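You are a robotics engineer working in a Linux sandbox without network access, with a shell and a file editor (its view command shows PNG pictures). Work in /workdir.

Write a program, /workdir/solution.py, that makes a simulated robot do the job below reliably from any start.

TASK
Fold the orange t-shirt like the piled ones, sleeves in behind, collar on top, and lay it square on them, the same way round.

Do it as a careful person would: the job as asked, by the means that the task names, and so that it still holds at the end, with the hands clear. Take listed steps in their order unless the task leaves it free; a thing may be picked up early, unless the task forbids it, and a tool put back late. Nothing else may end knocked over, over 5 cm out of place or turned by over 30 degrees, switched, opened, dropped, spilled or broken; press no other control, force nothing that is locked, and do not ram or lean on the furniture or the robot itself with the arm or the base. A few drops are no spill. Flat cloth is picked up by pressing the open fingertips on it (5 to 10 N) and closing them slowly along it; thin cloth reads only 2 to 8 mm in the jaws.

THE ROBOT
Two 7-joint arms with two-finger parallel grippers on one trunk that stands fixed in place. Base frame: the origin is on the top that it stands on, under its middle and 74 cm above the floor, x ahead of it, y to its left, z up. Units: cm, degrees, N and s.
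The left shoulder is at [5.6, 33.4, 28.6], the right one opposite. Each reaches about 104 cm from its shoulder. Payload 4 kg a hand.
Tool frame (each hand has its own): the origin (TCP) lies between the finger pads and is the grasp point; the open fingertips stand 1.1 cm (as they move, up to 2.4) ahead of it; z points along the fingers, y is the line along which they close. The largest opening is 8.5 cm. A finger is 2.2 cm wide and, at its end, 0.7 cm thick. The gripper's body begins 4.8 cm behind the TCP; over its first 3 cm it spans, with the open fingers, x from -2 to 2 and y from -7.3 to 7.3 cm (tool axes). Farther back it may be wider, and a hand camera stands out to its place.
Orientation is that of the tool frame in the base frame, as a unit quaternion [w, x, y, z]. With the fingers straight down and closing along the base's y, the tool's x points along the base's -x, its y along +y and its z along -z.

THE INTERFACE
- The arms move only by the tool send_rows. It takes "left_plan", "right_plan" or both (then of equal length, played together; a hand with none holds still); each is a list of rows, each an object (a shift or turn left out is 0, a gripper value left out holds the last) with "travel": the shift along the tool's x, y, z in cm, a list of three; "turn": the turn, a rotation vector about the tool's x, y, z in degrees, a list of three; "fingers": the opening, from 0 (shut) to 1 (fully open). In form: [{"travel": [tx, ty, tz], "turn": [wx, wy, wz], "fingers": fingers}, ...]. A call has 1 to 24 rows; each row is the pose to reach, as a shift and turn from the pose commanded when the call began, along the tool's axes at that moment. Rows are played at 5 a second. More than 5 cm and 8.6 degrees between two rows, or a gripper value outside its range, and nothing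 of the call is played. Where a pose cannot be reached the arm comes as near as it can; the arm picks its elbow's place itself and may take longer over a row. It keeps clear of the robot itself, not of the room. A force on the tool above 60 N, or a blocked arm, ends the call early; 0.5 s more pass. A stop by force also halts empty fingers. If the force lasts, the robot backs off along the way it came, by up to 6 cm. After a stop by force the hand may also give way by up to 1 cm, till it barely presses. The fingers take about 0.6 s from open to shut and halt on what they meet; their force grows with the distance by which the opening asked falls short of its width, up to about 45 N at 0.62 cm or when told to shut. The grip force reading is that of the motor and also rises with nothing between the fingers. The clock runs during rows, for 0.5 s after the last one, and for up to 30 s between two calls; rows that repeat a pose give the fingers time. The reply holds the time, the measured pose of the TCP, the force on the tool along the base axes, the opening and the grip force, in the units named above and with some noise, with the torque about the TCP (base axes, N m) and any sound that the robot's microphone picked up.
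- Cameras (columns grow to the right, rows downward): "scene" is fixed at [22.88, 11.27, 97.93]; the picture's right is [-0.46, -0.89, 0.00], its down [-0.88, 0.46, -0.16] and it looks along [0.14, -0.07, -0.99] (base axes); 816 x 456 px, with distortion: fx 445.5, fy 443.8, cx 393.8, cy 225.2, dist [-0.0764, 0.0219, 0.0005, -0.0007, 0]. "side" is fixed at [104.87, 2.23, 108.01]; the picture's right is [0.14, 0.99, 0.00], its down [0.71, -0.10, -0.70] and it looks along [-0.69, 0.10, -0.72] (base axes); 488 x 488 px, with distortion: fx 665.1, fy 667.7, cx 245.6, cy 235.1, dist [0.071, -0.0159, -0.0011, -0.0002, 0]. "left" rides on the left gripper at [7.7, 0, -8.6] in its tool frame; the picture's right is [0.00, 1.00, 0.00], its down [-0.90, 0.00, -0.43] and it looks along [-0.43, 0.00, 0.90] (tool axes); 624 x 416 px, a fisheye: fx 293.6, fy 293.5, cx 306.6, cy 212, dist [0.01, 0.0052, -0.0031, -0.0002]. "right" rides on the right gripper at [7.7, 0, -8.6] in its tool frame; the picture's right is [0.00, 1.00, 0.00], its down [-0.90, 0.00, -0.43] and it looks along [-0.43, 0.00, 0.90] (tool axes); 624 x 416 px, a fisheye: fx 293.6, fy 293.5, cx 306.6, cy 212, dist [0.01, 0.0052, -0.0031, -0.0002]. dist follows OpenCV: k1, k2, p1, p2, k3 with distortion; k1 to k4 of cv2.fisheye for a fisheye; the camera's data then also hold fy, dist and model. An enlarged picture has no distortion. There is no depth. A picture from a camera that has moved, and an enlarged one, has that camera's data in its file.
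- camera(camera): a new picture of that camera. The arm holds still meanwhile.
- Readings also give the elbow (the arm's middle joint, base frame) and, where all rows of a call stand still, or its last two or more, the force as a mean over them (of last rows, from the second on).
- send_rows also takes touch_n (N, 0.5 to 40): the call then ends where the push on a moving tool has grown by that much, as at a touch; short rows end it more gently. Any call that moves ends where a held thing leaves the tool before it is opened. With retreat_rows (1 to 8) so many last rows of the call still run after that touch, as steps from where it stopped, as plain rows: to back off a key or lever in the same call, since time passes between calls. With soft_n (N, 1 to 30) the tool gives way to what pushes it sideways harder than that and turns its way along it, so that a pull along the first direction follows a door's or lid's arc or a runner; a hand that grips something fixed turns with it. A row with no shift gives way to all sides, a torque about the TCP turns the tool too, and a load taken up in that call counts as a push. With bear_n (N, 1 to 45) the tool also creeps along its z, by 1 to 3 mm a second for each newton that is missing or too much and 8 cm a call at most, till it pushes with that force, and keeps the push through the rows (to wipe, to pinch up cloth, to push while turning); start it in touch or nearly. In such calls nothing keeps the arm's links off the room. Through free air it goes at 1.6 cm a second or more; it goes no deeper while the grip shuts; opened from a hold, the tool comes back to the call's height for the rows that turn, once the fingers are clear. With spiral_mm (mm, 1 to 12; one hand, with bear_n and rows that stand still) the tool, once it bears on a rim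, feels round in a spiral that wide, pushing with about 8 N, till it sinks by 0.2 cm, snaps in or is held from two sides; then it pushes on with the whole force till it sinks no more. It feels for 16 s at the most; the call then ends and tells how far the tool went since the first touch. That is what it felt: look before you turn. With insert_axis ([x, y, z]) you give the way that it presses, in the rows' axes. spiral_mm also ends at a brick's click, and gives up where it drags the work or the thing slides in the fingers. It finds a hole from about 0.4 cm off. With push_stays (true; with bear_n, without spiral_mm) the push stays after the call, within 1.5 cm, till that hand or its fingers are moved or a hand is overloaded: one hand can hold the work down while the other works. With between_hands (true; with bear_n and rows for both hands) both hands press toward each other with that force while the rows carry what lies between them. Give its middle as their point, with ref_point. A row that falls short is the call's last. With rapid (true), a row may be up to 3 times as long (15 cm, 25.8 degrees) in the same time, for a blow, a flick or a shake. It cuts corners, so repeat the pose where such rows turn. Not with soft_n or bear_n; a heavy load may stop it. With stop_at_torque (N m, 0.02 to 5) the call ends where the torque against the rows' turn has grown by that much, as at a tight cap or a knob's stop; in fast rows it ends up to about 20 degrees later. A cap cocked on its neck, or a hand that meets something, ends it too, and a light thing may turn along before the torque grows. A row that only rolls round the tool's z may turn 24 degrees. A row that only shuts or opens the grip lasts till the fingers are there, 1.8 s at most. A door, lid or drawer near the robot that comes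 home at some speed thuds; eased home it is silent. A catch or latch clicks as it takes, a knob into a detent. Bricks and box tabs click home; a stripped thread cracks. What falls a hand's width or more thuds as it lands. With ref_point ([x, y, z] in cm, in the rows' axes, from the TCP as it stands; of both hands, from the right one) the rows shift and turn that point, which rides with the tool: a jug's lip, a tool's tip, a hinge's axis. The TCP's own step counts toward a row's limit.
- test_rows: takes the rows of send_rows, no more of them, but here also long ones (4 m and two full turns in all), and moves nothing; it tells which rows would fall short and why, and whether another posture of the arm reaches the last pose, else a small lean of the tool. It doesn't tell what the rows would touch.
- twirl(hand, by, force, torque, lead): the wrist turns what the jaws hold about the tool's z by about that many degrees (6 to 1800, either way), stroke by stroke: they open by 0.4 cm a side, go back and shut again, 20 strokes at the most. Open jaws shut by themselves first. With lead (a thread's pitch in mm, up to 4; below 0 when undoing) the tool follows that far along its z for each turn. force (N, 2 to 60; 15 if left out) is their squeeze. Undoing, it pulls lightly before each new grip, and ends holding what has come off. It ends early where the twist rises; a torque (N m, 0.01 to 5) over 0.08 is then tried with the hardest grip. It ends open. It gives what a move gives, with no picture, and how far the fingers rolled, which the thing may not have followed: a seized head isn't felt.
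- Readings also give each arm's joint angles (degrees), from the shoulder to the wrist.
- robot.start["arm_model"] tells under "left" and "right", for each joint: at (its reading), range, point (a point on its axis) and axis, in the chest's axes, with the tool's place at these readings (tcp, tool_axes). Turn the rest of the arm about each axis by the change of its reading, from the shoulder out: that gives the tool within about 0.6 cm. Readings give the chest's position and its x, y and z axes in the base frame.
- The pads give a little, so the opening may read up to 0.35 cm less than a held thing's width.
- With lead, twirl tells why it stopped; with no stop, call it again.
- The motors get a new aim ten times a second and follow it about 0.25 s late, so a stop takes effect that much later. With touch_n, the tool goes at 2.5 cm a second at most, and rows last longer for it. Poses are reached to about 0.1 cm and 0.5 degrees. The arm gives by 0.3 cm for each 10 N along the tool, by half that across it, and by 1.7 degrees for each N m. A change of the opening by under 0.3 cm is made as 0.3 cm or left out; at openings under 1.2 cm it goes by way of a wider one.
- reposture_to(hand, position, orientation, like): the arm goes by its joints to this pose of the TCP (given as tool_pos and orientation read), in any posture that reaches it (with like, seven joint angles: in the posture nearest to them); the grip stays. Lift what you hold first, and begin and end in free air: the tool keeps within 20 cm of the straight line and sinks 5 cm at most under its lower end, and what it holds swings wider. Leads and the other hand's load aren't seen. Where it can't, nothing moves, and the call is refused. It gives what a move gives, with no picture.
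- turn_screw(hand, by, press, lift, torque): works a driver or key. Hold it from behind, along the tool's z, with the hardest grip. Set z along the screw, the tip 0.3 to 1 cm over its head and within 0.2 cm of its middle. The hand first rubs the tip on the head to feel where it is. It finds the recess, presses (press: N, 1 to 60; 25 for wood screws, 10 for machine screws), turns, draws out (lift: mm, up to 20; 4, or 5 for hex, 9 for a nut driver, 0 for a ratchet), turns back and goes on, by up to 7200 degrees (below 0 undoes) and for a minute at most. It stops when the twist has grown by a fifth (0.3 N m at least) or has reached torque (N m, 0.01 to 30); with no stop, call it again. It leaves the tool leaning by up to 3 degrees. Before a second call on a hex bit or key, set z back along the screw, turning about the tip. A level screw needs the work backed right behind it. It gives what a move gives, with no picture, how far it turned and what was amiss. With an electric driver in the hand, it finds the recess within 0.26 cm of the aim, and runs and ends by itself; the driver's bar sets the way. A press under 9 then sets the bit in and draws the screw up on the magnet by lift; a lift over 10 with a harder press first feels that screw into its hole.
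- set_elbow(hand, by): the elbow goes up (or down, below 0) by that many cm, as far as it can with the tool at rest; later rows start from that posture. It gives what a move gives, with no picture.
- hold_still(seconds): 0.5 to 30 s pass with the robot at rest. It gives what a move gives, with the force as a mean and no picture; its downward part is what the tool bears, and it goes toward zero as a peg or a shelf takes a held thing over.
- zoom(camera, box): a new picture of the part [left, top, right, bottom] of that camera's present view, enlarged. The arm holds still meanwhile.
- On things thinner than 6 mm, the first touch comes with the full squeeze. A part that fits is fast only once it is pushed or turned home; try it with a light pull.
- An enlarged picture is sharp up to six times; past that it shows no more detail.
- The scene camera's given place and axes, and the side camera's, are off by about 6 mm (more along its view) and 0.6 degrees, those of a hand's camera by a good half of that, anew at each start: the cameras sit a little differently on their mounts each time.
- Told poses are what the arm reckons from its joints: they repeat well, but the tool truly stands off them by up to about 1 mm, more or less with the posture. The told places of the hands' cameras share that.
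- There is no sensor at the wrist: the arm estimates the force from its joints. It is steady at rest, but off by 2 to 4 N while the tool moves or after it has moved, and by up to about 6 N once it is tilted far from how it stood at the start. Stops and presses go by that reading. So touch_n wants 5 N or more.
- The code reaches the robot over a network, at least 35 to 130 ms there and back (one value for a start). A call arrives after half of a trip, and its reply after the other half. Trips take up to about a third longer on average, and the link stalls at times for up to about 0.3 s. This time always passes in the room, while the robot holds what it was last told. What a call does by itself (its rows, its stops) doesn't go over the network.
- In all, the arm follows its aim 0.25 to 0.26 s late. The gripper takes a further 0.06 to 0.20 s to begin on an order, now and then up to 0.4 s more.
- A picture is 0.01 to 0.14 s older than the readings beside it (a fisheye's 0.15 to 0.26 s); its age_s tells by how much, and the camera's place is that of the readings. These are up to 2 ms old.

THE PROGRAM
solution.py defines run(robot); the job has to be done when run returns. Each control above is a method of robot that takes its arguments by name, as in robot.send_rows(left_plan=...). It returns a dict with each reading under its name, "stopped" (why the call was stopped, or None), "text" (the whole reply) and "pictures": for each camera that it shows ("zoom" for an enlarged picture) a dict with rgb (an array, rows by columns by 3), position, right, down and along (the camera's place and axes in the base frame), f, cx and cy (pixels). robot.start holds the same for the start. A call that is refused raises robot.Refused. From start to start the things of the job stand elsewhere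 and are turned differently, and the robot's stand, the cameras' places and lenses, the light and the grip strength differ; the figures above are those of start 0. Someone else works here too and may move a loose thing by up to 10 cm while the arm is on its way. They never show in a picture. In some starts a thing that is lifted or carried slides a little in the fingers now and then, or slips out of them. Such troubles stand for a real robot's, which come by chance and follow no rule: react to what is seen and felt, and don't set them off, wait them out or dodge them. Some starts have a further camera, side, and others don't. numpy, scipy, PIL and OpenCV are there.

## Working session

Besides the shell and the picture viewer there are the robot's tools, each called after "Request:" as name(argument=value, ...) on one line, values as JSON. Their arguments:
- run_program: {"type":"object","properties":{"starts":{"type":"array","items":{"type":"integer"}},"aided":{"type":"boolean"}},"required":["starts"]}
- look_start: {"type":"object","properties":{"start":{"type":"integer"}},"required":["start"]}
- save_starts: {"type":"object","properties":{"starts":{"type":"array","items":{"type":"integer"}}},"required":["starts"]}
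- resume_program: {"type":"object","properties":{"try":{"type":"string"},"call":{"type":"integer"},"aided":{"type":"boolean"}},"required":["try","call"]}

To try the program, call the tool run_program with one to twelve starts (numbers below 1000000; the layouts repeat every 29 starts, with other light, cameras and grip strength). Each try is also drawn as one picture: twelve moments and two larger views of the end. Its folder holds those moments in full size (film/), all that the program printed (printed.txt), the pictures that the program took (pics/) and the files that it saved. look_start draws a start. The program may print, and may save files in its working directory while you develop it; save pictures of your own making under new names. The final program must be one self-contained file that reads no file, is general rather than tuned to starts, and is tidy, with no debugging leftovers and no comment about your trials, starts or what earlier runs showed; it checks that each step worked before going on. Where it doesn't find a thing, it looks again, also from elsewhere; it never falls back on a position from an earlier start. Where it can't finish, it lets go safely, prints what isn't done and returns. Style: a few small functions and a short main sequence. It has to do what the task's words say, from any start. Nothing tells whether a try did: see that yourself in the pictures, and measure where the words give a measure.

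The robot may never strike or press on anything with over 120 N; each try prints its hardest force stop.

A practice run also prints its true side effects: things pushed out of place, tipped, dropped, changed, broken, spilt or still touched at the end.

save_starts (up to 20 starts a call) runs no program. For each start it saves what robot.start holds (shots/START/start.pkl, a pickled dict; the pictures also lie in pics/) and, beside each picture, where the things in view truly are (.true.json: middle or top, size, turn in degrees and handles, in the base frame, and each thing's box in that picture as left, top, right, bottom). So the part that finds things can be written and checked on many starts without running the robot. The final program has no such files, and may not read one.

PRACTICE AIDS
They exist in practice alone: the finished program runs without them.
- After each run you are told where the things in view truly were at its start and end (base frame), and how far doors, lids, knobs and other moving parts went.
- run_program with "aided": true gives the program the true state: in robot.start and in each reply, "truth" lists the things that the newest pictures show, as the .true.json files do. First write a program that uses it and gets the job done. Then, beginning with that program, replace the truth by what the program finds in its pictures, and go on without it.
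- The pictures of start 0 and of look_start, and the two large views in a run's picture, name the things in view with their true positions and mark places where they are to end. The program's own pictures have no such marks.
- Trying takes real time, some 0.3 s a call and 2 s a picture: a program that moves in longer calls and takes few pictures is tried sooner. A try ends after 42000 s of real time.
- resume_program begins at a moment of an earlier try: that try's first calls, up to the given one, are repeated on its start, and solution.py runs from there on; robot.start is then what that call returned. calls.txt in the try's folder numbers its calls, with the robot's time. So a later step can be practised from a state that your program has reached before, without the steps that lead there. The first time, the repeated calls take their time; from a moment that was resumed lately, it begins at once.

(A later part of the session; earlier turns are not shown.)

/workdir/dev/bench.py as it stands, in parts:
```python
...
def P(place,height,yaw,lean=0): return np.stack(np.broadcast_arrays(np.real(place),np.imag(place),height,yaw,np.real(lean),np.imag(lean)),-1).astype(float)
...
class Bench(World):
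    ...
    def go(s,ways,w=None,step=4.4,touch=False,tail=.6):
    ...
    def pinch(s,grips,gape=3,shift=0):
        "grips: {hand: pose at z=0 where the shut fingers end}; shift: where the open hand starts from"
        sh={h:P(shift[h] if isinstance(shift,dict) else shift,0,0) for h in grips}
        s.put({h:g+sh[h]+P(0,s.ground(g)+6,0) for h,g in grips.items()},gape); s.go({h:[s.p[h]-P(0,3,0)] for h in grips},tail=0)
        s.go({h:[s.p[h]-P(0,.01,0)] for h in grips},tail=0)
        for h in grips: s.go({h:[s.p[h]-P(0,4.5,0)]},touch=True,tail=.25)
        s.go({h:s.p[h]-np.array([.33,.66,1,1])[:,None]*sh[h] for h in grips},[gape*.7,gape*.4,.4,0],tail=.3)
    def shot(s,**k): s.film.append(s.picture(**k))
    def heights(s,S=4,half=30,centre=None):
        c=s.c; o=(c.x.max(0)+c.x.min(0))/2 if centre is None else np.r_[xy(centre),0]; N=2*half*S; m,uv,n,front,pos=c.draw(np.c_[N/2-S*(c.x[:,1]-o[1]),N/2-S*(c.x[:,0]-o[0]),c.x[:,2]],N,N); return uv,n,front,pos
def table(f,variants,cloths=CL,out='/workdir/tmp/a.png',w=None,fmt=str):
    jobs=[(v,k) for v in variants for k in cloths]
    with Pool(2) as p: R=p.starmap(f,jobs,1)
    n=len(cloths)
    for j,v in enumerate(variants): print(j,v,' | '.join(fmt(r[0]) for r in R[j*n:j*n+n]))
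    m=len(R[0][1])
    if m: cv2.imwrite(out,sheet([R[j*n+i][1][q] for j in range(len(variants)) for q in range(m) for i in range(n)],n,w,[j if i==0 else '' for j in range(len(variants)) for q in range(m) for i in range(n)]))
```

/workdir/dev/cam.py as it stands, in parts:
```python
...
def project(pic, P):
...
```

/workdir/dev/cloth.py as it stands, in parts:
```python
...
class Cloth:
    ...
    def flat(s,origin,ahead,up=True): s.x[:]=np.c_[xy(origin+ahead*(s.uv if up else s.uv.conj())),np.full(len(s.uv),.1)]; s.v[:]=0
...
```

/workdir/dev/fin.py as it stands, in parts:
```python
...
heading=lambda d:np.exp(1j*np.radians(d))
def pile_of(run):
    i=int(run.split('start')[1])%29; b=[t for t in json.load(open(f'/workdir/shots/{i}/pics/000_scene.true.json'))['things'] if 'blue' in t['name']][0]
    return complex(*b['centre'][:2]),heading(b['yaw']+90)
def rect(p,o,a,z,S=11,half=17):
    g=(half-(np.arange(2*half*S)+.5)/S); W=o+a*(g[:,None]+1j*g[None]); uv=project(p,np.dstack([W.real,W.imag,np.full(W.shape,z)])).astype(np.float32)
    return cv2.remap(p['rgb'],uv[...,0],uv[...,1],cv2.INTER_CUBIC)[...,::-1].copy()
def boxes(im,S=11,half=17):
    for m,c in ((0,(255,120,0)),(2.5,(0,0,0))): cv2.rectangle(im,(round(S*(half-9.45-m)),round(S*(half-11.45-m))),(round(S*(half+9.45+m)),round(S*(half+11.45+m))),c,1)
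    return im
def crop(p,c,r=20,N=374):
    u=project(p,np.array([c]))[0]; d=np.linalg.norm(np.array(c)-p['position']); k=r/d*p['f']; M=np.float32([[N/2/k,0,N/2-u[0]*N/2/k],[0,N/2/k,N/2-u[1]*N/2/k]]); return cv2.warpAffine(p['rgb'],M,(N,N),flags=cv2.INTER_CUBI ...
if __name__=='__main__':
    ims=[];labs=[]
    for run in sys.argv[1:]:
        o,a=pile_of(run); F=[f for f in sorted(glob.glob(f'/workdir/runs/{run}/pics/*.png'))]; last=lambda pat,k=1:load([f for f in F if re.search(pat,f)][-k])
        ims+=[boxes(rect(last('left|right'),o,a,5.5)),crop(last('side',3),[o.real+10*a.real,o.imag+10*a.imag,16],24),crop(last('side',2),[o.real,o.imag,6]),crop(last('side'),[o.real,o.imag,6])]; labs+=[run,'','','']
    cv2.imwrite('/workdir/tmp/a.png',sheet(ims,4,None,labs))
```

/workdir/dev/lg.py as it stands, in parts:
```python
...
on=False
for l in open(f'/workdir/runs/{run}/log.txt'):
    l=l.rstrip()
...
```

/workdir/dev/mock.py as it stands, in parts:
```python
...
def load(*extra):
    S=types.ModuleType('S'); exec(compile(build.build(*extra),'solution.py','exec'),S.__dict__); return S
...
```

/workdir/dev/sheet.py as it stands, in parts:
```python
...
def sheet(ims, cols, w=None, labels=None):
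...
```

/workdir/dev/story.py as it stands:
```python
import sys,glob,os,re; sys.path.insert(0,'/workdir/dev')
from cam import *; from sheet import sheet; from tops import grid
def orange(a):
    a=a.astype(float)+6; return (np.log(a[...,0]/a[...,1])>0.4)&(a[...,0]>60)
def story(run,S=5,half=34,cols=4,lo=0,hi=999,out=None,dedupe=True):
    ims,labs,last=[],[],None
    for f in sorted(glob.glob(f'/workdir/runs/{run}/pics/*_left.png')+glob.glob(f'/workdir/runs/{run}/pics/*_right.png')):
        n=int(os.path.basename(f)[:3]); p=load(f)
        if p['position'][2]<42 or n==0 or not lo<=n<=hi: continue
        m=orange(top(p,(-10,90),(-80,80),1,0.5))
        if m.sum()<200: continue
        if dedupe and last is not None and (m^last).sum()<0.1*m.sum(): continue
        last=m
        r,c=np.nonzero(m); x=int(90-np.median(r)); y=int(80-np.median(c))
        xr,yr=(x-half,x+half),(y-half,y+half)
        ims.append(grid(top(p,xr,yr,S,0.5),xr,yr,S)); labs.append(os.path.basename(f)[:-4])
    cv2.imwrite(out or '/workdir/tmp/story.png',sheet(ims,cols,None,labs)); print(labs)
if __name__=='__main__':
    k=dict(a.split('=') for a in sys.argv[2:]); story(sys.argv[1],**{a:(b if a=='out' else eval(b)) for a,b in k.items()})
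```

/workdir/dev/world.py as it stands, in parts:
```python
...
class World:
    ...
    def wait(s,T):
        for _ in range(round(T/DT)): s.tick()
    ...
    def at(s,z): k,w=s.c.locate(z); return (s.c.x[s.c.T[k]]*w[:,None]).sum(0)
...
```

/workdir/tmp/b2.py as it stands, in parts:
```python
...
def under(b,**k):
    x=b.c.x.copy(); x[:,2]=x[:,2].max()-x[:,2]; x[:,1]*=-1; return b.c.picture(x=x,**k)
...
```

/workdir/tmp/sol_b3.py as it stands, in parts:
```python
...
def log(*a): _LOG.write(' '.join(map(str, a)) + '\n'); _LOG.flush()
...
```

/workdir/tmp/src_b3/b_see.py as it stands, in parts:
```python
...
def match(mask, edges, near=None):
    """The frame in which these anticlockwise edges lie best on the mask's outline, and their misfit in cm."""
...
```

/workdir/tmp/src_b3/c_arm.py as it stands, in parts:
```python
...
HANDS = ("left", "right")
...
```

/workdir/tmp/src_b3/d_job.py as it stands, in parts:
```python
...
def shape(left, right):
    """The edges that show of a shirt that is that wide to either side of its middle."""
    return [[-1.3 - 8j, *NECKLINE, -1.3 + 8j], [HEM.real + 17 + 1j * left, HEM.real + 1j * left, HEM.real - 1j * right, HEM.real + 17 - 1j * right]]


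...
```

```bash
cd /workdir; cat dev/stories.py; cat dev/cam.py; grep -n "camera\|left TRUTH\|right TRUTH" runs/015_start12/log.txt | cut -c1-90 | tail -20; ls runs/015_start12/pics | tail -30
```

```text
import sys; sys.path.insert(0,'/workdir/dev')
from story import *
k=dict(S=2.7,half=34,cols=8,lo=9); out='/workdir/tmp/a.png'; ims=[]
for a in sys.argv[1:]:
    if a.startswith('out='): out=a[4:]
    elif '=' in a: k[a.split('=')[0]]=eval(a.split('=')[1])
for r in sys.argv[1:]:
    if '=' not in r: story(r,**k,out='/workdir/tmp/s.png'); ims.append(cv2.imread('/workdir/tmp/s.png'))
W=max(i.shape[1] for i in ims); cv2.imwrite(out,np.vstack([np.pad(i,((0,6),(0,W-i.shape[1]),(0,0))) for i in ims]))
import numpy as np, cv2, json, pickle
def project(pic, P):
    P=np.asarray(P,float); d=P-np.asarray(pic['position'])
    x=d@np.asarray(pic['right']); y=d@np.asarray(pic['down']); z=d@np.asarray(pic['along'])
    fy=pic.get('fy',pic['f']); k=pic.get('dist'); 
    if pic.get('model')=='fisheye':
        r=np.hypot(x,y)+1e-9; t=np.arctan2(r,z); t2=t*t
        td=t*(1+t2*(k[0]+t2*(k[1]+t2*(k[2]+t2*k[3]))))
        u,v=x/r*td,y/r*td; ok=t<1.15
    else:
        ok=z>1; z=np.maximum(z,1e-3); u,v=x/z,y/z; r2=u*u+v*v; ok&=r2<2.0
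        if k is not None and len(k):
            s=1+r2*(k[0]+r2*(k[1]+r2*k[4]))
            u,v=u*s+2*k[2]*u*v+k[3]*(r2+2*u*u), v*s+k[2]*(r2+2*v*v)+2*k[3]*u*v
    px=np.stack([u*pic['f']+pic['cx'],v*fy+pic['cy']],-1)
    return np.where(ok[...,None],px,-1e4)
def top(pic,xr=(-50,100),yr=(-90,90),s=3,z=0):
    xs=np.arange(xr[1],xr[0],-1/s); ys=np.arange(yr[1],yr[0],-1/s)
    X,Y=np.meshgrid(xs,ys,indexing='ij'); P=np.stack([X,Y,np.full_like(X,z)],-1)
    px=project(pic,P).astype(np.float32)
    return cv2.remap(pic['rgb'],px[...,0],px[...,1],cv2.INTER_CUBIC)
def load(path):
    p=json.load(open(path[:-4]+'.json')); p['rgb']=cv2.imread(path)[...,::-1].copy(); return p
def start(i): return pickle.load(open(f'/workdir/shots/{i}/start.pkl','rb'))
50:40 t79.0 w1126 lay_flat/look_for_shirt/look_at left TRUTH own [[50.2,32.1,0.5],[50,0.8,
58:42 t84.7 w1140 spread/pinch/check_unmoved left TRUTH own [[50.2,32.1,0.5],[50,0.8,0.5],
59:43 t84.7 w1142 spread/pinch/check_unmoved right TRUTH own [[50.2,32.1,0.5],[50,0.8,0.5]
72:56 t107.8 w1492 lay_flat/look_for_shirt/look_at left TRUTH own [[62.8,8.6,1],[39.3,-11.
74:58 t110.1 w1499 lay_flat/look_for_shirt/look_at left TRUTH own [[62.8,8.6,1],[39.3,-11.
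76:60 t112.0 w1505 lay_flat/look_for_shirt/look_at left TRUTH own [[62.8,8.6,1],[39.3,-11.
84:62 t117.8 w1520 spread/pinch/check_unmoved left TRUTH own [[62.8,8.6,1],[39.3,-11.2,1],
85:63 t117.8 w1522 spread/pinch/check_unmoved right TRUTH own [[62.8,8.6,1],[39.3,-11.2,1]
98:76 t139.0 w1842 lay_flat/look_for_shirt/look_at left TRUTH own [[38.5,40.4,0.2],[18.1,2
104:78 t141.2 w1850 tuck_sides/look_for_shirt/look_at left TRUTH own [[38.5,40.4,0.2],[18.
107:80 t145.8 w1863 tuck/pinch/check_unmoved left TRUTH own [[38.5,40.4,0.2],[18.1,20.4,0.
108:81 t145.8 w1865 tuck/pinch/check_unmoved right TRUTH own [[38.5,40.4,0.2],[18.1,20.4,0
121:94 t165.3 w2164 tuck_sides/look_for_shirt/look_at left TRUTH own [[28.5,33.2,0.2],[18.
124:96 t169.4 w2178 tuck/pinch/check_unmoved left TRUTH own [[28.5,33.2,0.2],[18.6,21.4,0.
125:97 t169.4 w2180 tuck/pinch/check_unmoved right TRUTH own [[28.5,33.2,0.2],[18.6,21.4,0
138:110 t186.4 w2515 tuck_sides/look_for_shirt/look_at left TRUTH own [[28.2,33.1,0.2],[24
143:112 t189.9 w2528 pile_up/look_for_pile/look_at right TRUTH own [[28.2,33.1,0.2],[24.9,
146:114 t194.1 w2545 pile_up/pinch/check_unmoved left TRUTH own [[28.2,33.1,0.2],[24.9,28.
147:115 t194.1 w2547 pile_up/pinch/check_unmoved right TRUTH own [[28.2,33.1,0.2],[24.9,28
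165:132 t225.8 w3127 misplacement/look_for_shirt/look_at right TRUTH own [[30.8,-5.7,4.6],
123_side.json
123_side.png
125_scene.json
125_scene.png
126_side.json
126_side.png
129_left.json
129_left.png
132_right.json
132_right.png
134_left.json
134_left.png
135_right.json
135_right.png
142_scene.json
142_scene.png
143_side.json
143_side.png
147_scene.json
147_scene.png
148_side.json
148_side.png
150_scene.json
150_scene.png
151_side.json
151_side.png
152_scene.json
152_scene.png
154_right.json
154_right.png
```

```bash
cd /workdir; cat > dev/strips.py <<'E'
"""flat, one side, strip, result, all in the frame of the strip / pile."""
import sys,glob,re,os; sys.path.insert(0,'/workdir/dev')
from fin import *
def looks(run):
    L=open(f'/workdir/runs/{run}/log.txt').read().split('\n'); F=sorted(glob.glob(f'/workdir/runs/{run}/pics/*.png')); F=[f for f in F if not os.path.basename(f).startswith('000') and re.search('left|right',f)]
    out=[];k=0
    for l in L:
        m=re.match(r'\d+ t\S+ w\d+ (\S+) (left|right)( TRUTH|$)',l)
        if m: out.append([m.group(1),F[k],None]); k+=1
        m=re.match(r'   match n\d+ \S+ at \((\S+),(\S+)\) (\S+)',l)
        if m and out: out[-1][2]=complex(float(m[1]),float(m[2])),heading(float(m[3]))
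    return out
def grid(im,S,hx,hy,ys):
    for y in ys: cv2.line(im,(round(S*(hy-y)),0),(round(S*(hy-y)),im.shape[0]),(255,120,0),1)
    return im
def rect2(p,o,a,z,S,hx,hy):
    g=hx-(np.arange(int(2*hx*S))+.5)/S; h=hy-(np.arange(int(2*hy*S))+.5)/S; W=o+a*(g[:,None]+1j*h[None]); uv=project(p,np.dstack([W.real,W.imag,np.full(W.shape,z)])).astype(np.float32)
    return cv2.remap(p['rgb'],uv[...,0],uv[...,1],cv2.INTER_CUBIC)[...,::-1].copy()
if __name__=='__main__':
    rows=[]; S=6.5
    for run in sys.argv[1:]:
        ims=[]; K=looks(run); T=[k for k in K if k[0].startswith('tuck_sides') and k[2]][-3:]
        for (w,f,fr),hy in zip(T,(27,27,14)): ims.append(grid(rect2(load(f),fr[0]-20.5*fr[1],fr[1],.6,S,24,hy),S,24,hy,(9.45,-9.45)))
        M=[k for k in K if 'misplace' in k[0] or 'check_fold' in k[0]]
        if M: o,a=pile_of(run); ims.append(cv2.resize(boxes(rect(load(M[-1][1]),o,a,5.5)),(int(48*S),)*2))
        if ims: im=np.hstack(ims); cv2.putText(im,run,(2,12),0,.45,(0,0,0),1); rows.append(im)
    W=max(i.shape[1] for i in rows); cv2.imwrite('/workdir/tmp/a.png',np.vstack([np.pad(i,((0,4),(0,W-i.shape[1]),(0,0))) for i in rows]))
E
python3 dev/strips.py 015_start12 015_start6 015_start18 015_start25
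```

```text
(no output)
```

View /workdir/tmp/a.png

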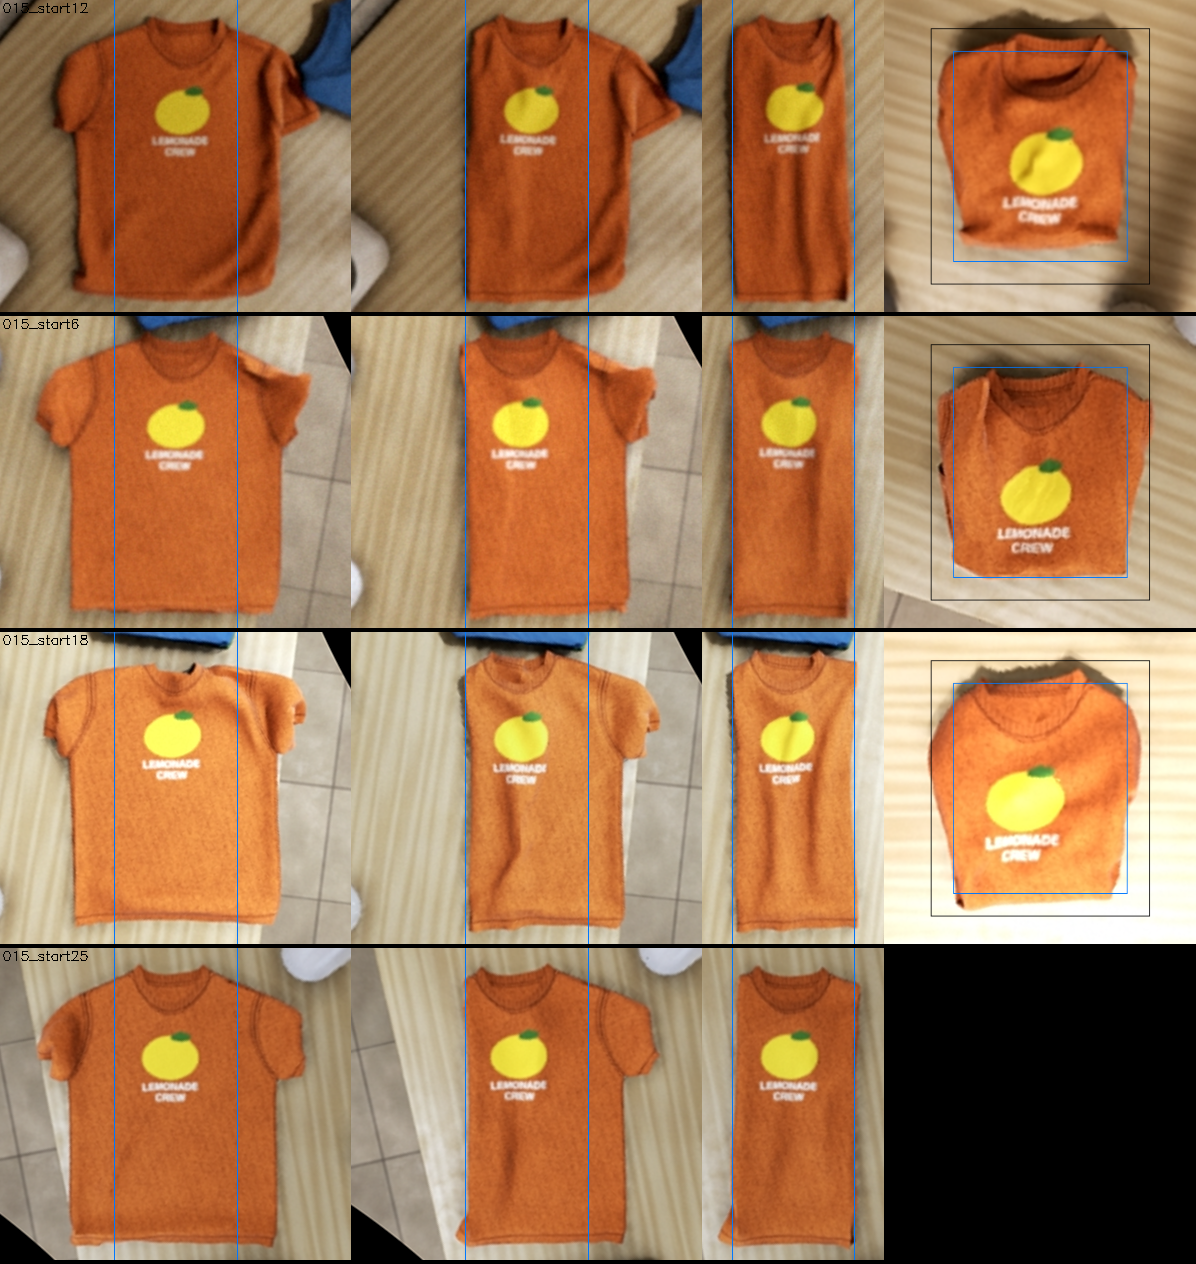

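```bash
cd /workdir; cat > tmp/b4.py <<'E'
import sys,pickle,os; sys.path.insert(0,'/workdir/dev'); sys.path.insert(0,'/workdir/tmp')
from bench import *
from b2 import under
def tuck(b,sg,v,second):
    y0,y1=v.get('y',(8.4,8.4)); out=1j*sg
    pts=[b.at(-3.9+1j*sg*y0),b.at(-39.5+1j*sg*y1)]; g=[complex(*p[:2]) for p in pts]
    drag=0 if second else 1
    u=np.array([0,4.2,14,7,-drag]); z=np.array([0,10.4,16,8,1.2])
    ways={h:P(p-out*u,z,0) for h,p in zip(HANDS,g)}
    b.pinch({h:w[0] for h,w in ways.items()},3,0)
    b.go({h:w[1:3] for h,w in ways.items()}); b.go({h:w[3:] for h,w in ways.items()},step=3)
    b.go({h:b.p[h]+P(out*v.get('sweep',1)*np.array([0,.5,1,1]),[0,.2,.8,8],0) for h in HANDS},2.5); b.wait(.5)
def strip(k,v0={}):
    fn='/workdir/tmp/strip4_%s.pkl'%''.join(c for c in str(k)+str(v0) if c.isalnum()); b=Bench(**k); b.posts=[]
    if os.path.exists(fn): b.c.x[:]=pickle.load(open(fn,'rb'))
    else:
        b.c.flat(0,1,True)
        for sg in (1,-1): tuck(b,sg,v0,sg<0)
        pickle.dump(b.c.x.copy(),open(fn,'wb'))
    return b
def score(b):
    uv,n,front,pos=b.heights(); q=(pos[:,0]+1j*pos[:,1]-b.pile[0])/b.pile[1]
    W=lambda lo,hi:np.ptp(q.imag[(q.real>lo)&(q.real<hi)])
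    top=front&(uv.real>-25)&(np.abs(uv.imag)<14)
    return 'z%.1f/%.1f L%.0f W%.0f/%.0f t%d'%(pos[:,2].max()-4.2,pos[:,2].mean()-4.2,np.ptp(q.real),W(0,20),W(-20,-6),100*top.mean())
def waist(b,v,O,A,turn,floor=4.2):
    xm=v.get('xm',-22.5); gape=v.get('gape',3.5); top=b.c.x[:,0].max(); band=b.c.x[np.abs(b.c.x[:,0]-top-xm)<2.5,1]; mid=(band.max()+band.min())/2; w=np.ptp(band)/2-v.get('inset',1.5)
    g=top+xm+1j*mid; L=-xm; drag=v.get('drag',1); end=v.get('end',2.4); last=v.get('last',-10)
    hang=L+v.get('clear',2)
    al=np.array([last+L+drag,last+L+drag,*[last+s*(L+drag) for s in v.get('ss',[.5])],last]); zs=floor+np.array([hang,L-1,*[end+s*(L-1-end) for s in v.get('sz',[.5])],end])
    pl=np.r_[g,g+v.get('peel',0),O+A*al]; z=np.r_[0,hang+floor,zs]; ang=np.r_[0,0,np.full(len(al),turn)]
    air=np.r_[0,np.ones(len(pl)-2),v.get('keep',0)]
    ways={h:P(pl+sg*1j*heading(ang)*(w+air*v.get('widen',-1.5)),z,ang+90+sg*air*v.get('twist',0),-sg*1j*heading(ang)*(air*v.get('roll',0)+v.get('roll0',0))-heading(ang)*v.get('pitch',0)*np.r_[0,0,np.linspace(0,1,len(al))]) for h,sg in zip(HANDS,(1,-1))}
    b.pinch({h:w_[0] for h,w_ in ways.items()},gape,0)
    b.go({h:w_[1:3] for h,w_ in ways.items()},tail=v.get('tail',1))
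    if v.get('film'): b.shot(S=5,half=18,tilt=75,azim=turn+v['film'])
    b.go({h:w_[3:] for h,w_ in ways.items()},step=v.get('step',2.5))
    b.go({h:b.p[h]+P(-A*v.get('sweep',0)*np.array([0,.5,1,1]),[0,.2,.8,8],0) for h in HANDS},v.get('open',3.5)); b.wait(.5)
def f(v,k):
    b=strip(k,v.get('v0',{})); b.layers=v.get('layers','all'); turn=v.get('turn',0); A=heading(turn); O=-20+45j; b.pile=(O,A)
    waist(b,v,O,A,turn)
    b.shot(S=6,half=15,centre=O,azim=turn)
    if v.get('under'): b.film.append(under(b,S=6,half=15,azim=-turn))
    return score(b),b.film
if __name__=='__main__':
    table(f,eval(sys.argv[1]))
E
time python3 tmp/b4.py "[dict(film=60,under=1),dict(film=60,under=1,v0=dict(y=(7,9.6)))]"
```

```text
0 {'film': 60, 'under': 1} z5.0/2.2 L20 W18/16 t62 | z4.9/2.1 L22 W20/17 t77 | z4.2/2.4 L21 W18/17 t60 | z3.4/1.4 L22 W22/17 t92 | z4.4/2.2 L21 W19/18 t67 | z3.4/1.3 L23 W21/20 t96
1 {'film': 60, 'under': 1, 'v0': {'y': (7, 9.6)}} z4.5/2.1 L21 W20/17 t71 | z4.7/2.4 L21 W19/16 t54 | z4.8/2.4 L22 W16/14 t71 | z2.9/1.3 L22 W23/19 t83 | z4.6/2.0 L22 W19/18 t74 | z3.2/1.5 L22 W19/18 t82
real	1m8.161s
user	2m13.595s
sys	0m0.326s
```

View /workdir/tmp/a.png

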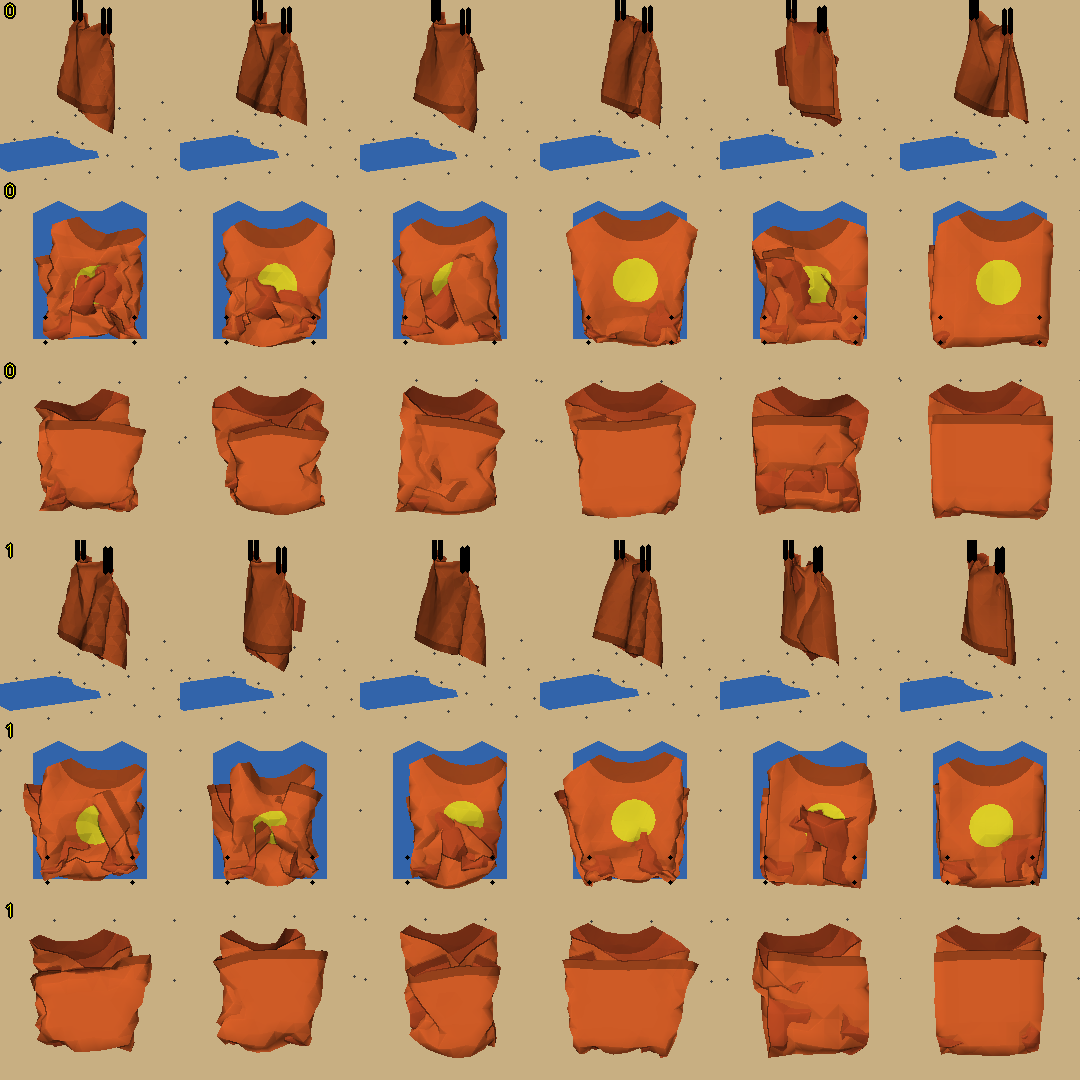

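```bash
cd /workdir; for s in 12 6 18; do grep "pile_up\|WAIST\|tuck/carry " runs/015_start$s/log.txt | cut -c1-260 | grep -v TRUTH; done; cat > tmp/t10.py <<'E'
import sys; sys.path.insert(0,'/workdir/dev')
from fin import *
ims=[];labs=[]
for run in sys.argv[1:]:
    o,a=pile_of(run); F=sorted(glob.glob(f'/workdir/runs/{run}/pics/*.png'))
    for cam_ in ('scene','side'):
        G=[f for f in F if cam_ in f and not os.path.basename(f).startswith('000')]
        if cam_=='scene': G=G[:-1]
        for f,c in zip(G[-3:],([o.real+13*a.real,o.imag+13*a.imag,18],[o.real,o.imag,6],[o.real,o.imag,6])): ims.append(crop(load(f),c,22,250)); labs.append(os.path.basename(f))
    while len(ims)%6: ims.append(ims[0]*0); labs.append('')
cv2.imwrite('/workdir/tmp/a.png',sheet(ims,6,None,labs))
E
python3 tmp/t10.py 015_start12 015_start6 015_start18
```

```text
{'WAISTS': [{'WAIST_INSET': 1.6, 'PRESS': 8, 'GAPE': 4, 'WAIST_TWIST': 0}, {'WAIST_INSET': 1.6, 'PRESS': 8, 'GAPE': 4, 'WAIST_TWIST': 0}, {'WAIST_INSET': 1.6, 'PRESS': 8, 'GAPE': 4, 'WAIST_TWIST': 0}], 'STROKE': 1}
86 t154.3 w2026 tuck_sides/tuck/carry  | l [22.9,25.4,16,-48.9,-5,8.7] F[1,-1,1] w0.48 ff4 q[12,2,-21,132,6,55,12] | r [47,-2.2,16,-48.9,0,0] F[-0,0,0] w0.41 ff6 q[23,36,-24,83,15,64,-98]
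89 t157.3 w2101 tuck_sides/tuck/carry  | l [34.1,35.3,1.2,-48.9,-8.6,4.9] F[-1,-0,0] w0.48 ff3 q[-5,34,-7,128,18,29,30] | r [58.2,7.8,1.2,-48.4,-0.2,-0.2] F[0,-1,-1] w0.41 ff6 q[31,65,-20,50,19,68,-95]
102 t177.9 w2375 tuck_sides/tuck/carry  | l [32.2,34.2,16,-48,-10.9,18.9] F[2,-2,0] w0.41 ff5 q[-1,17,-22,118,22,65,14] | r [57.3,6.1,15.9,-48.2,0,0.1] F[1,-1,-0] w0.41 ff7 q[30,54,-20,46,16,82,-93]
105 t180.2 w2452 tuck_sides/tuck/carry  | l [21.7,24.9,1.2,-48,-18.8,11.5] F[2,-1,2] w0.41 ff5 q[14,37,-19,133,20,35,-3] | r [47.1,-3.4,1.2,-47.8,0.2,0.2] F[1,-0,0] w0.41 ff7 q[25,47,-18,93,19,43,-99]
   WAIST {'WAIST_INSET': 1.6, 'PRESS': 8, 'GAPE': 4, 'WAIST_TWIST': 0}
113 t194.1 w2543 pile_up/pinch/travel  | l [45.1,21.7,12.3,41.4,-10.7,-9.1] F[0,-2,-0] w4.01 ff0 q[-1,32,-12,99,-5,59,-49] | r [34.3,12,12.4,41.1,7.5,6.8] F[-0,-2,-0] w4.03 ff0 q[33,40,-43,94,40,52,-50]
116 t195.5 w2554 pile_up/pile_up/pinch  | l [45.2,21.5,2.3,40.8,-10.8,-9.1] F[-0,-2,1] w4.01 ff0 q[0,42,-12,103,-4,45,-47] | r [34.2,11.9,2.2,41.1,7,6.4] F[1,0,-1] w4.03 ff0 q[38,48,-36,99,49,40,-58]
117 t197.3 w2584 pile_up/pinch/press_and_close  | l [45.3,21.5,0.2,41,-10.4,-9.2] F[1,-1,2] w4.01 ff0 q[0,44,-11,104,-4,41,-47] !! stopped in row 1 (left hand): TOUCH li 
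118 t199.2 w2623 pile_up/pinch/press_and_close  | r [34.3,12,0.2,41.1,7,6.4] F[1,-1,3] w4.03 ff0 q[39,50,-33,99,50,37,-60] !! stopped in row 1 (right hand): TOUCH l 
119 t200.8 w2666 pile_up/pinch/press_and_close  | l [45.4,21.5,0.4,41,-10.5,-9.1] F[-1,-2,3] w0.31 ff7 q[0,44,-11,104,-4,42,-47] | r [34.4,12,0.4,41,7.4,6.5] F[0,-2,4] w0.6 ff8 q[39,50,-33,99,50,37,-60]
120 t204.8 w2765 pile_up/hang/carry  | l [38.9,-5.4,29.4,105.3,-17.7,-30.5] F[-0,-1,-1] w0.31 ff7 q[23,26,-7,83,-34,75,-124] | r [42,-16.7,29.4,105.4,19,10.9] F[-0,0,0] w0.43 ff22 q[-55,29,-107,111,40,61,41]
124 t217.3 w3049 pile_up/pile_up/carry  | l [15.2,-10.7,6.5,105.7,-33.5,-59.1] F[1,-2,-0] w0.31 ff6 q[12,66,-30,132,-100,42,-26] | r [18.9,-24.7,6.6,105.6,-19,-11.1] F[1,-0,1] w0.41 ff21 q[70,31,53,137,-26,49,111]
127 t220.2 w3107 pile_up/let_go/glide  | l [15.2,-10.8,18.5,105.4,-38.8,-67.3] F[-0,-2,-2] w3.53 ff0 q[4,56,-38,134,-90,47,-42] | r [19,-24.6,18.6,105.6,-19.1,-11] F[0,-0,-1] w3.53 ff0 q[89,9,66,127,-6,71,87]
{'WAISTS': [{'WAIST_INSET': 1.3, 'PRESS': 10, 'GAPE': 3, 'WAIST_TWIST': 0}, {'WAIST_INSET': 1.3, 'PRESS': 10, 'GAPE': 3, 'WAIST_TWIST': 0}, {'WAIST_INSET': 1.3, 'PRESS': 10, 'GAPE': 3, 'WAIST_TWIST': 0}], 'STROKE': 1}
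67 t131.0 w1762 tuck_sides/tuck/carry  | l [37,6.7,15.9,-80.2,-0.2,-0] F[-2,-1,-1] w0.4 ff8 q[29,22,-15,104,7,54,33] | r [43.2,-29.8,15.9,-80.4,0.1,9.9] F[2,2,0] w0.36 ff8 q[15,18,25,112,-22,54,-59]
70 t133.2 w1813 tuck_sides/tuck/carry  | l [22.3,4.1,1.2,-80,5.2,8.5] F[-1,-0,-0] w0.4 ff8 q[66,35,-4,122,20,30,-7] | r [28.6,-32.2,1.3,-79.9,-9.8,-0] F[1,-2,4] w0.4 ff9 q[15,31,18,137,-23,24,-57]
83 t153.0 w2033 tuck_sides/tuck/carry  | l [25.7,4.8,16,-81.6,0,0] F[-1,-1,-0] w0.4 ff6 q[59,14,6,116,-2,50,29] | r [31.3,-32.1,15.9,98.8,-0.3,-0] F[1,1,-1] w0.4 ff8 q[12,3,11,130,-1,47,98]
86 t156.0 w2095 tuck_sides/tuck/carry  | l [39.6,6.8,1.2,-81.6,0,0] F[-2,-0,0] w0.4 ff6 q[41,39,5,110,-6,31,50] | r [44.9,-30,1.3,98.2,-0,0.2] F[-2,-1,-0] w0.4 ff9 q[10,36,8,117,-10,28,104]
   WAIST {'WAIST_INSET': 1.3, 'PRESS': 10, 'GAPE': 3, 'WAIST_TWIST': 0}
94 t169.1 w2168 pile_up/pinch/travel  | l [42.1,-11.8,12.3,9.5,-25,-4.2] F[-1,-1,-1] w3.04 ff0 q[42,58,6,48,-24,92,-45] | r [26.4,-14.5,12.1,9.2,-10,-1.7] F[-1,-3,-1] w3.01 ff0 q[36,17,-1,123,-6,50,-23]
97 t170.5 w2178 pile_up/pile_up/pinch  | l [42.2,-11.9,2.7,9.4,-25,-4.3] F[-2,-2,-0] w3.04 ff0 q[42,64,5,53,-24,82,-41] | r [26.4,-14.5,2.3,9.6,-9.7,-1.5] F[-1,-0,0] w3.01 ff0 q[35,31,-2,129,-7,29,-21]
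98 t172.5 w2215 pile_up/pinch/press_and_close  | l [42.3,-11.9,0.6,9.9,-24.7,-4.3] F[-1,-1,2] w3.08 ff1 q[42,65,5,54,-24,79,-41] !! stopped in row 1 (left hand): TOUCH li 
99 t174.3 w2261 pile_up/pinch/press_and_close  | r [26.5,-14.5,0.5,9.6,-9.5,-1.5] F[-2,0,4] w3.04 ff0 q[35,34,-2,130,-7,25,-20] !! stopped in row 1 (right hand): TOUCH l 
100 t175.8 w2314 pile_up/pinch/press_and_close  | l [42.4,-11.8,0.6,9.8,-24.8,-4.2] F[-1,-2,1] w0.43 ff7 q[42,65,5,54,-24,79,-41] | r [26.5,-14.5,0.6,9.6,-9.5,-1.5] F[-2,-1,5] w0.43 ff7 q[35,34,-2,129,-7,26,-20]
101 t180.9 w2466 pile_up/hang/carry  | l [15.8,21.6,29.4,108.9,-19,-10.9] F[0,-1,-1] w0.36 ff6 q[35,-13,16,120,-13,87,-126] | r [20.3,9.3,29.3,109,11.1,19.1] F[-1,1,-2] w0.36 ff5 q[60,4,-16,105,10,50,28]
104 t184.8 w2584 pile_up/pile_up/carry  | l [38.6,30.8,6.6,109,-5.2,-8.8] F[-2,-1,-1] w0.4 ff6 q[14,28,25,122,-29,43,-76] | r [43.7,15.5,6.5,108.8,-0.2,10.2] F[0,1,1] w0.4 ff6 q[40,49,-16,76,7,48,55]
107 t187.2 w2645 pile_up/let_go/glide  | l [38.6,30.8,18.7,108.8,-4.8,-8.7] F[-1,-1,-0] w3.47 ff0 q[21,14,31,112,-17,63,-90] | r [43.7,15.6,18.5,108.8,-0.1,10.1] F[0,0,1] w3.47 ff0 q[40,41,-16,67,4,65,55]
{'WAISTS': [{'WAIST_INSET': 1.6, 'PRESS': 8, 'GAPE': 4.5, 'WAIST_TWIST': 90}, {'WAIST_INSET': 1.6, 'PRESS': 8, 'GAPE': 4.5, 'WAIST_TWIST': 90}, {'WAIST_INSET': 1.6, 'PRESS': 8, 'GAPE': 4.5, 'WAIST_TWIST': 90}]}
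67 t130.3 w1729 tuck_sides/tuck/carry  | l [39.2,4.9,15.9,-82.8,-0.1,-0.1] F[-0,1,-1] w0.32 ff7 q[22,27,-26,99,13,57,30] | r [43.4,-28.9,15.8,-82.8,-0.1,10.3] F[-0,-3,-1] w0.32 ff6 q[19,19,28,112,-24,55,-60]
70 t133.5 w1805 tuck_sides/tuck/carry  | l [24.4,3.1,1.2,-83,4.9,8.4] F[1,1,0] w0.32 ff8 q[57,37,-12,118,27,34,-8] | r [28.8,-30.6,1.2,-82.8,-9.9,-0.1] F[3,-1,0] w0.32 ff6 q[20,32,21,137,-26,26,-60]
83 t152.5 w2032 tuck_sides/tuck/carry  | l [27.4,5.1,15.9,-84,-0.1,0.2] F[0,0,0] w0.4 ff10 q[46,16,-7,114,2,51,29] | r [31.1,-30.3,15.9,95.9,-0.2,-0] F[1,-1,-2] w0.36 ff7 q[21,3,16,130,-1,47,92]
86 t155.7 w2098 tuck_sides/tuck/carry  | l [41.4,6.6,1.2,-84.6,-0.1,-0.2] F[0,0,-0] w0.4 ff9 q[34,40,-4,107,4,33,44] | r [45,-29.1,1.2,95.9,-0.2,-0] F[0,-2,1] w0.36 ff7 q[14,36,12,117,-14,28,104]
   WAIST {'WAIST_INSET': 1.6, 'PRESS': 8, 'GAPE': 4.5, 'WAIST_TWIST': 90}
94 t171.8 w2191 pile_up/pinch/travel  | l [42,-12.3,12.3,-83.3,1.6,-13.9] F[-1,2,-1] w4.52 ff0 q[38,38,-15,87,2,44,34] | r [28.1,-14.2,12,96.7,1.2,-11.4] F[0,-2,-0] w4.52 ff0 q[51,18,1,122,11,49,40]
97 t173.3 w2202 pile_up/pile_up/pinch  | l [42.2,-12.3,2.4,-83.3,1.6,-13.9] F[0,1,-1] w4.52 ff0 q[39,47,-12,92,1,31,36] | r [28.2,-14,2.3,97.1,1.3,-11.1] F[1,-3,0] w4.52 ff0 q[52,32,3,128,14,29,35]
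98 t175.2 w2236 pile_up/pinch/press_and_close  | l [42.2,-12.3,0.4,-82.9,1.7,-13.9] F[-1,2,3] w4.56 ff0 q[39,49,-12,92,2,29,35] !! stopped in row 1 (left hand): TOUCH li 
99 t177.1 w2284 pile_up/pinch/press_and_close  | r [28.3,-13.9,0.3,97.1,1.6,-11] F[0,-2,3] w4.52 ff0 q[52,35,3,128,15,25,34] !! stopped in row 1 (right hand): TOUCH l 
100 t178.7 w2343 pile_up/pinch/press_and_close  | l [41.9,-12.5,0.6,-82.9,1.4,-14.1] F[-3,2,5] w0.68 ff6 q[39,49,-13,92,2,29,35] | r [28.5,-13.7,0.5,96.7,2.1,-10.9] F[6,-2,7] w0.64 ff17 q[53,34,4,128,15,25,33]
101 t183.3 w2489 pile_up/hang/carry  | l [15.8,24.1,29.2,0.4,-18.5,-11] F[1,-1,0] w0.52 ff3 q[5,-13,-2,120,-13,90,-5] | r [15.7,13.1,29.3,180.1,10.5,18.9] F[2,-2,-2] w0.56 ff15 q[79,8,-5,100,12,52,90]
104 t187.3 w2613 pile_up/pile_up/carry  | l [40.2,25.3,6.5,-0.1,-9,-5.4] F[-2,-4,1] w0.64 ff5 q[7,30,1,114,-10,44,1] | r [40.1,11.8,6.5,180,4.8,9.3] F[0,4,-1] w0.56 ff15 q[47,41,-8,92,5,37,124]
107 t190.1 w2666 pile_up/let_go/glide  | l [40.1,25.4,18.5,-0.3,-9,-4.8] F[-1,1,0] w3.52 ff0 q[10,18,4,105,-8,66,-2] | r [40,11.7,18.5,180.1,4.8,8.8] F[0,-1,-1] w3.48 ff0 q[46,32,-8,83,4,55,125]
```

View /workdir/tmp/a.png

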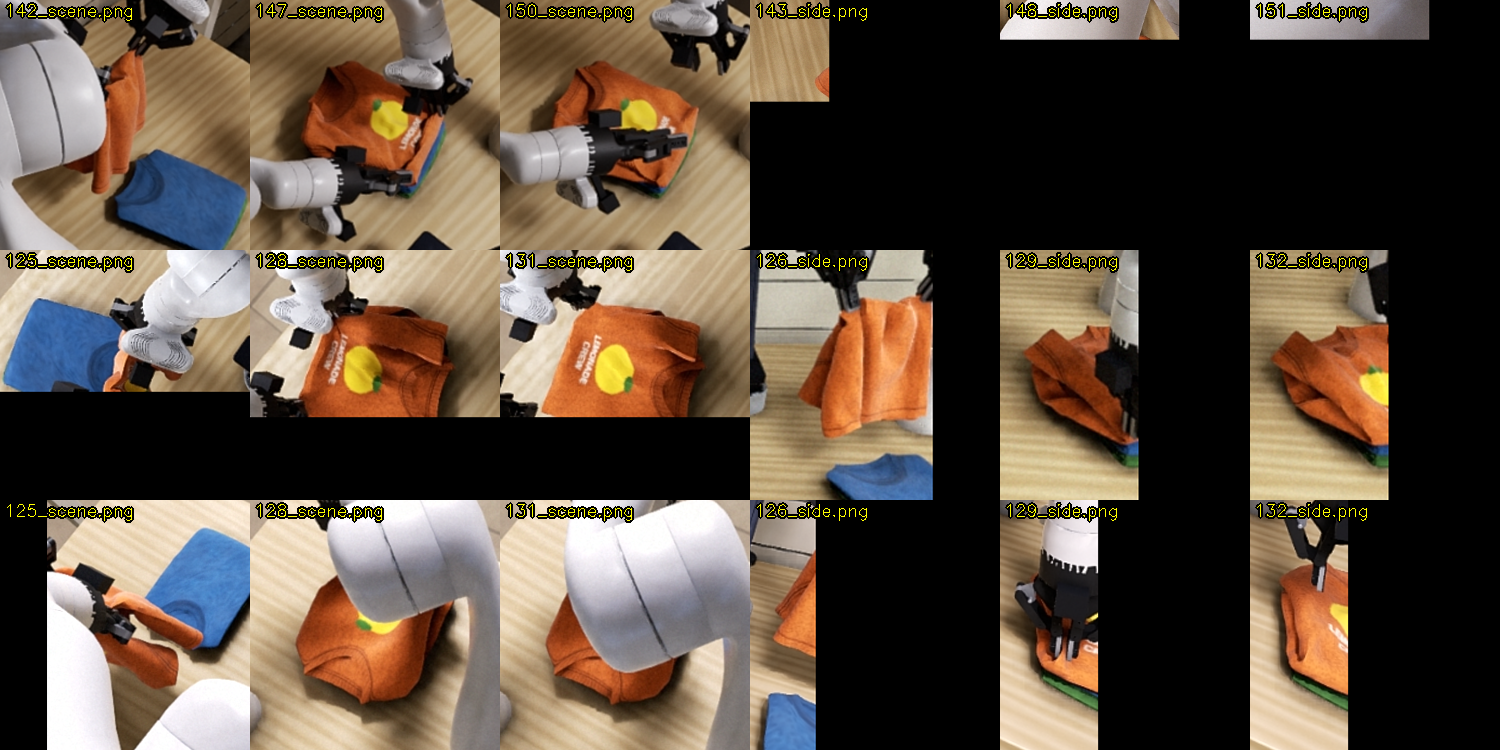

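```bash
cd /workdir; grep -n -A1 "^def " tmp/d_job_A.py | grep -v "^--" | cut -c1-190 | tail -60; ls runs | awk -F_ '{print $1}' | uniq -c | tr '\n' ' '; ls runs | grep "^01[0-3]" | tr '\n' ' '
```

```text
95:def solo_ways(hold, toward, site, stops, twist=0, yaw=0):
96-    """The two ways for one hand to carry cloth by a hold, turning it either way round."""
102:def pair_ways(hold, toward, site, stops, left, widening=1):
103-    """Ways for two hands that carry cloth by the places left and -left of a hold, without crossing."""
111:def carrying_cost(scene, sites, stops, left):
112-    along, heights = (values[[0, 2, 3, 4]] for values in stops)
117:def folding_cost(scene, sites):
118-    """How awkward it would be to fold a shirt that lies face down at these sites, and to pile it."""
131:def look_pose(hand, place, height=46):
132-    outward = unit(place - BASE[hand])
137:def look_at(rig, place, height=46):
138-    """A picture of a place from the nearer free hand."""
144:def survey(rig):
145-    """Raise both hands and take stock of the table: the scene, and roughly where the shirt lies."""
155:def look_for_pile(rig, scene, guess):
156-    for place in (guess, guess + 8j, guess - 8j, *SURVEY):
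162:def look_for_shirt(rig, guess, height=0.4):
163-    """A view of the whole shirt, looked for at a guess first."""
175:def check_unmoved(rig, hand, shirt, place):
176-    view = read_view(rig.picture(hand))
187:def pinch(rig, scene, ways, shirt, outward=0, thickness=0.4):
188-    """Take hold where the low ways begin. The finger on the inner side stays put, so the cloth does too."""
203:def press_and_close(rig, landings, shifts):
204-    for hand, pose in landings.items():
211:def carry(rig, ways, first=1, last=None, step=4.4):
212-    """Lead the hands through that part of their ways with the cloth held."""
220:def let_go(rig, onward=0):
221-    """Open the hands, stroke the pinched edge flat along that way, and lift them."""
228:def put_down(rig, scene):
229-    """Lower whatever is still held on a free part of the table, and let go."""
245:def outermost(scene, shirt, score):
246-    """The frame at the point of the outline with the best score, among those that fingers can be set on."""
252:def broad_corner(scene, shirt):
253-    middle, rounded = MAP[shirt].mean(), depth_in(morph(shirt, cv2.MORPH_OPEN, 3))
257:def next_corner(scene, shirt, held, rounds):
258-    """A corner to try: after a round that failed, the far end of that round or else one that was not held."""
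266:def draw_out(rig, scene, shirt, corner):
267-    """Lift the shirt by a corner and trail it along the table; give the frame of that corner."""
287:def stretch(rig, ways):
288-    """Draw the hands apart till the hanging cloth is taut, and fit the rest of their ways to that width."""
295:def open_out(rig, scene, trail):
296-    """Take both ends of the trailed shirt, hang it taut and lay it down; give its place and the places held."""
331:def edge_grips(shirt, frame, across, deeper=0):
332-    """A hold for two hands, that far across a frame and just inside the cloth's edge ahead; and its left place."""
339:def spread(rig, scene, view, frame, by_shoulders):
340-    """Lift the shirt by the end that the frame points to, and lay it face down where it can be folded."""
359:def lay_flat(rig, scene, place):
360-    """Get the shirt to lie flat on its face at a good site; give its frame, at the neck."""
386:def fold_over(rig, scene, shirt, hinge, grips, thickness=0.4, end=1.4):
387-    """Turn the cloth at the grips over a line through the hinge, toward the way that the hinge points."""
400:def fold_side(rig, scene, frame, side):
401-    """Fold one side in, sleeve and all, till nothing of it stands out; give the shirt's frame."""
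418:def transfer(rig, scene, shirt, hold, across, outward, site, stops, thickness):
419-    plans = [plan_ways(pair_ways(hold, -outward, site, stops, left)) for left in (across, -across)] if FINISH != 6 else [
430:def pile_up(rig, scene, frame):
431-    """Halve the strip, collar on top, and lay it on the pile."""
462:def misplacement(rig, scene):
463-    """How far the edges of the shirt lie from those of the pile, in cm."""
469:def run(robot):
470-    rig = Rig(robot)
      1 003       1 004      12 005       2 006       6 008       1 009       1 010      12 011       6 012       6 013       6 014       6 015 010_start38 011_start290 011_start291 011_start292 011_start294 011_start297 011_start299 011_start301 011_start302 011_start307 011_start308 011_start310 011_start312 012_start10 012_start12 012_start20 012_start24 012_start5 012_start9 013_start10 013_start12 013_start20 013_start24 013_start5 013_start9 
```

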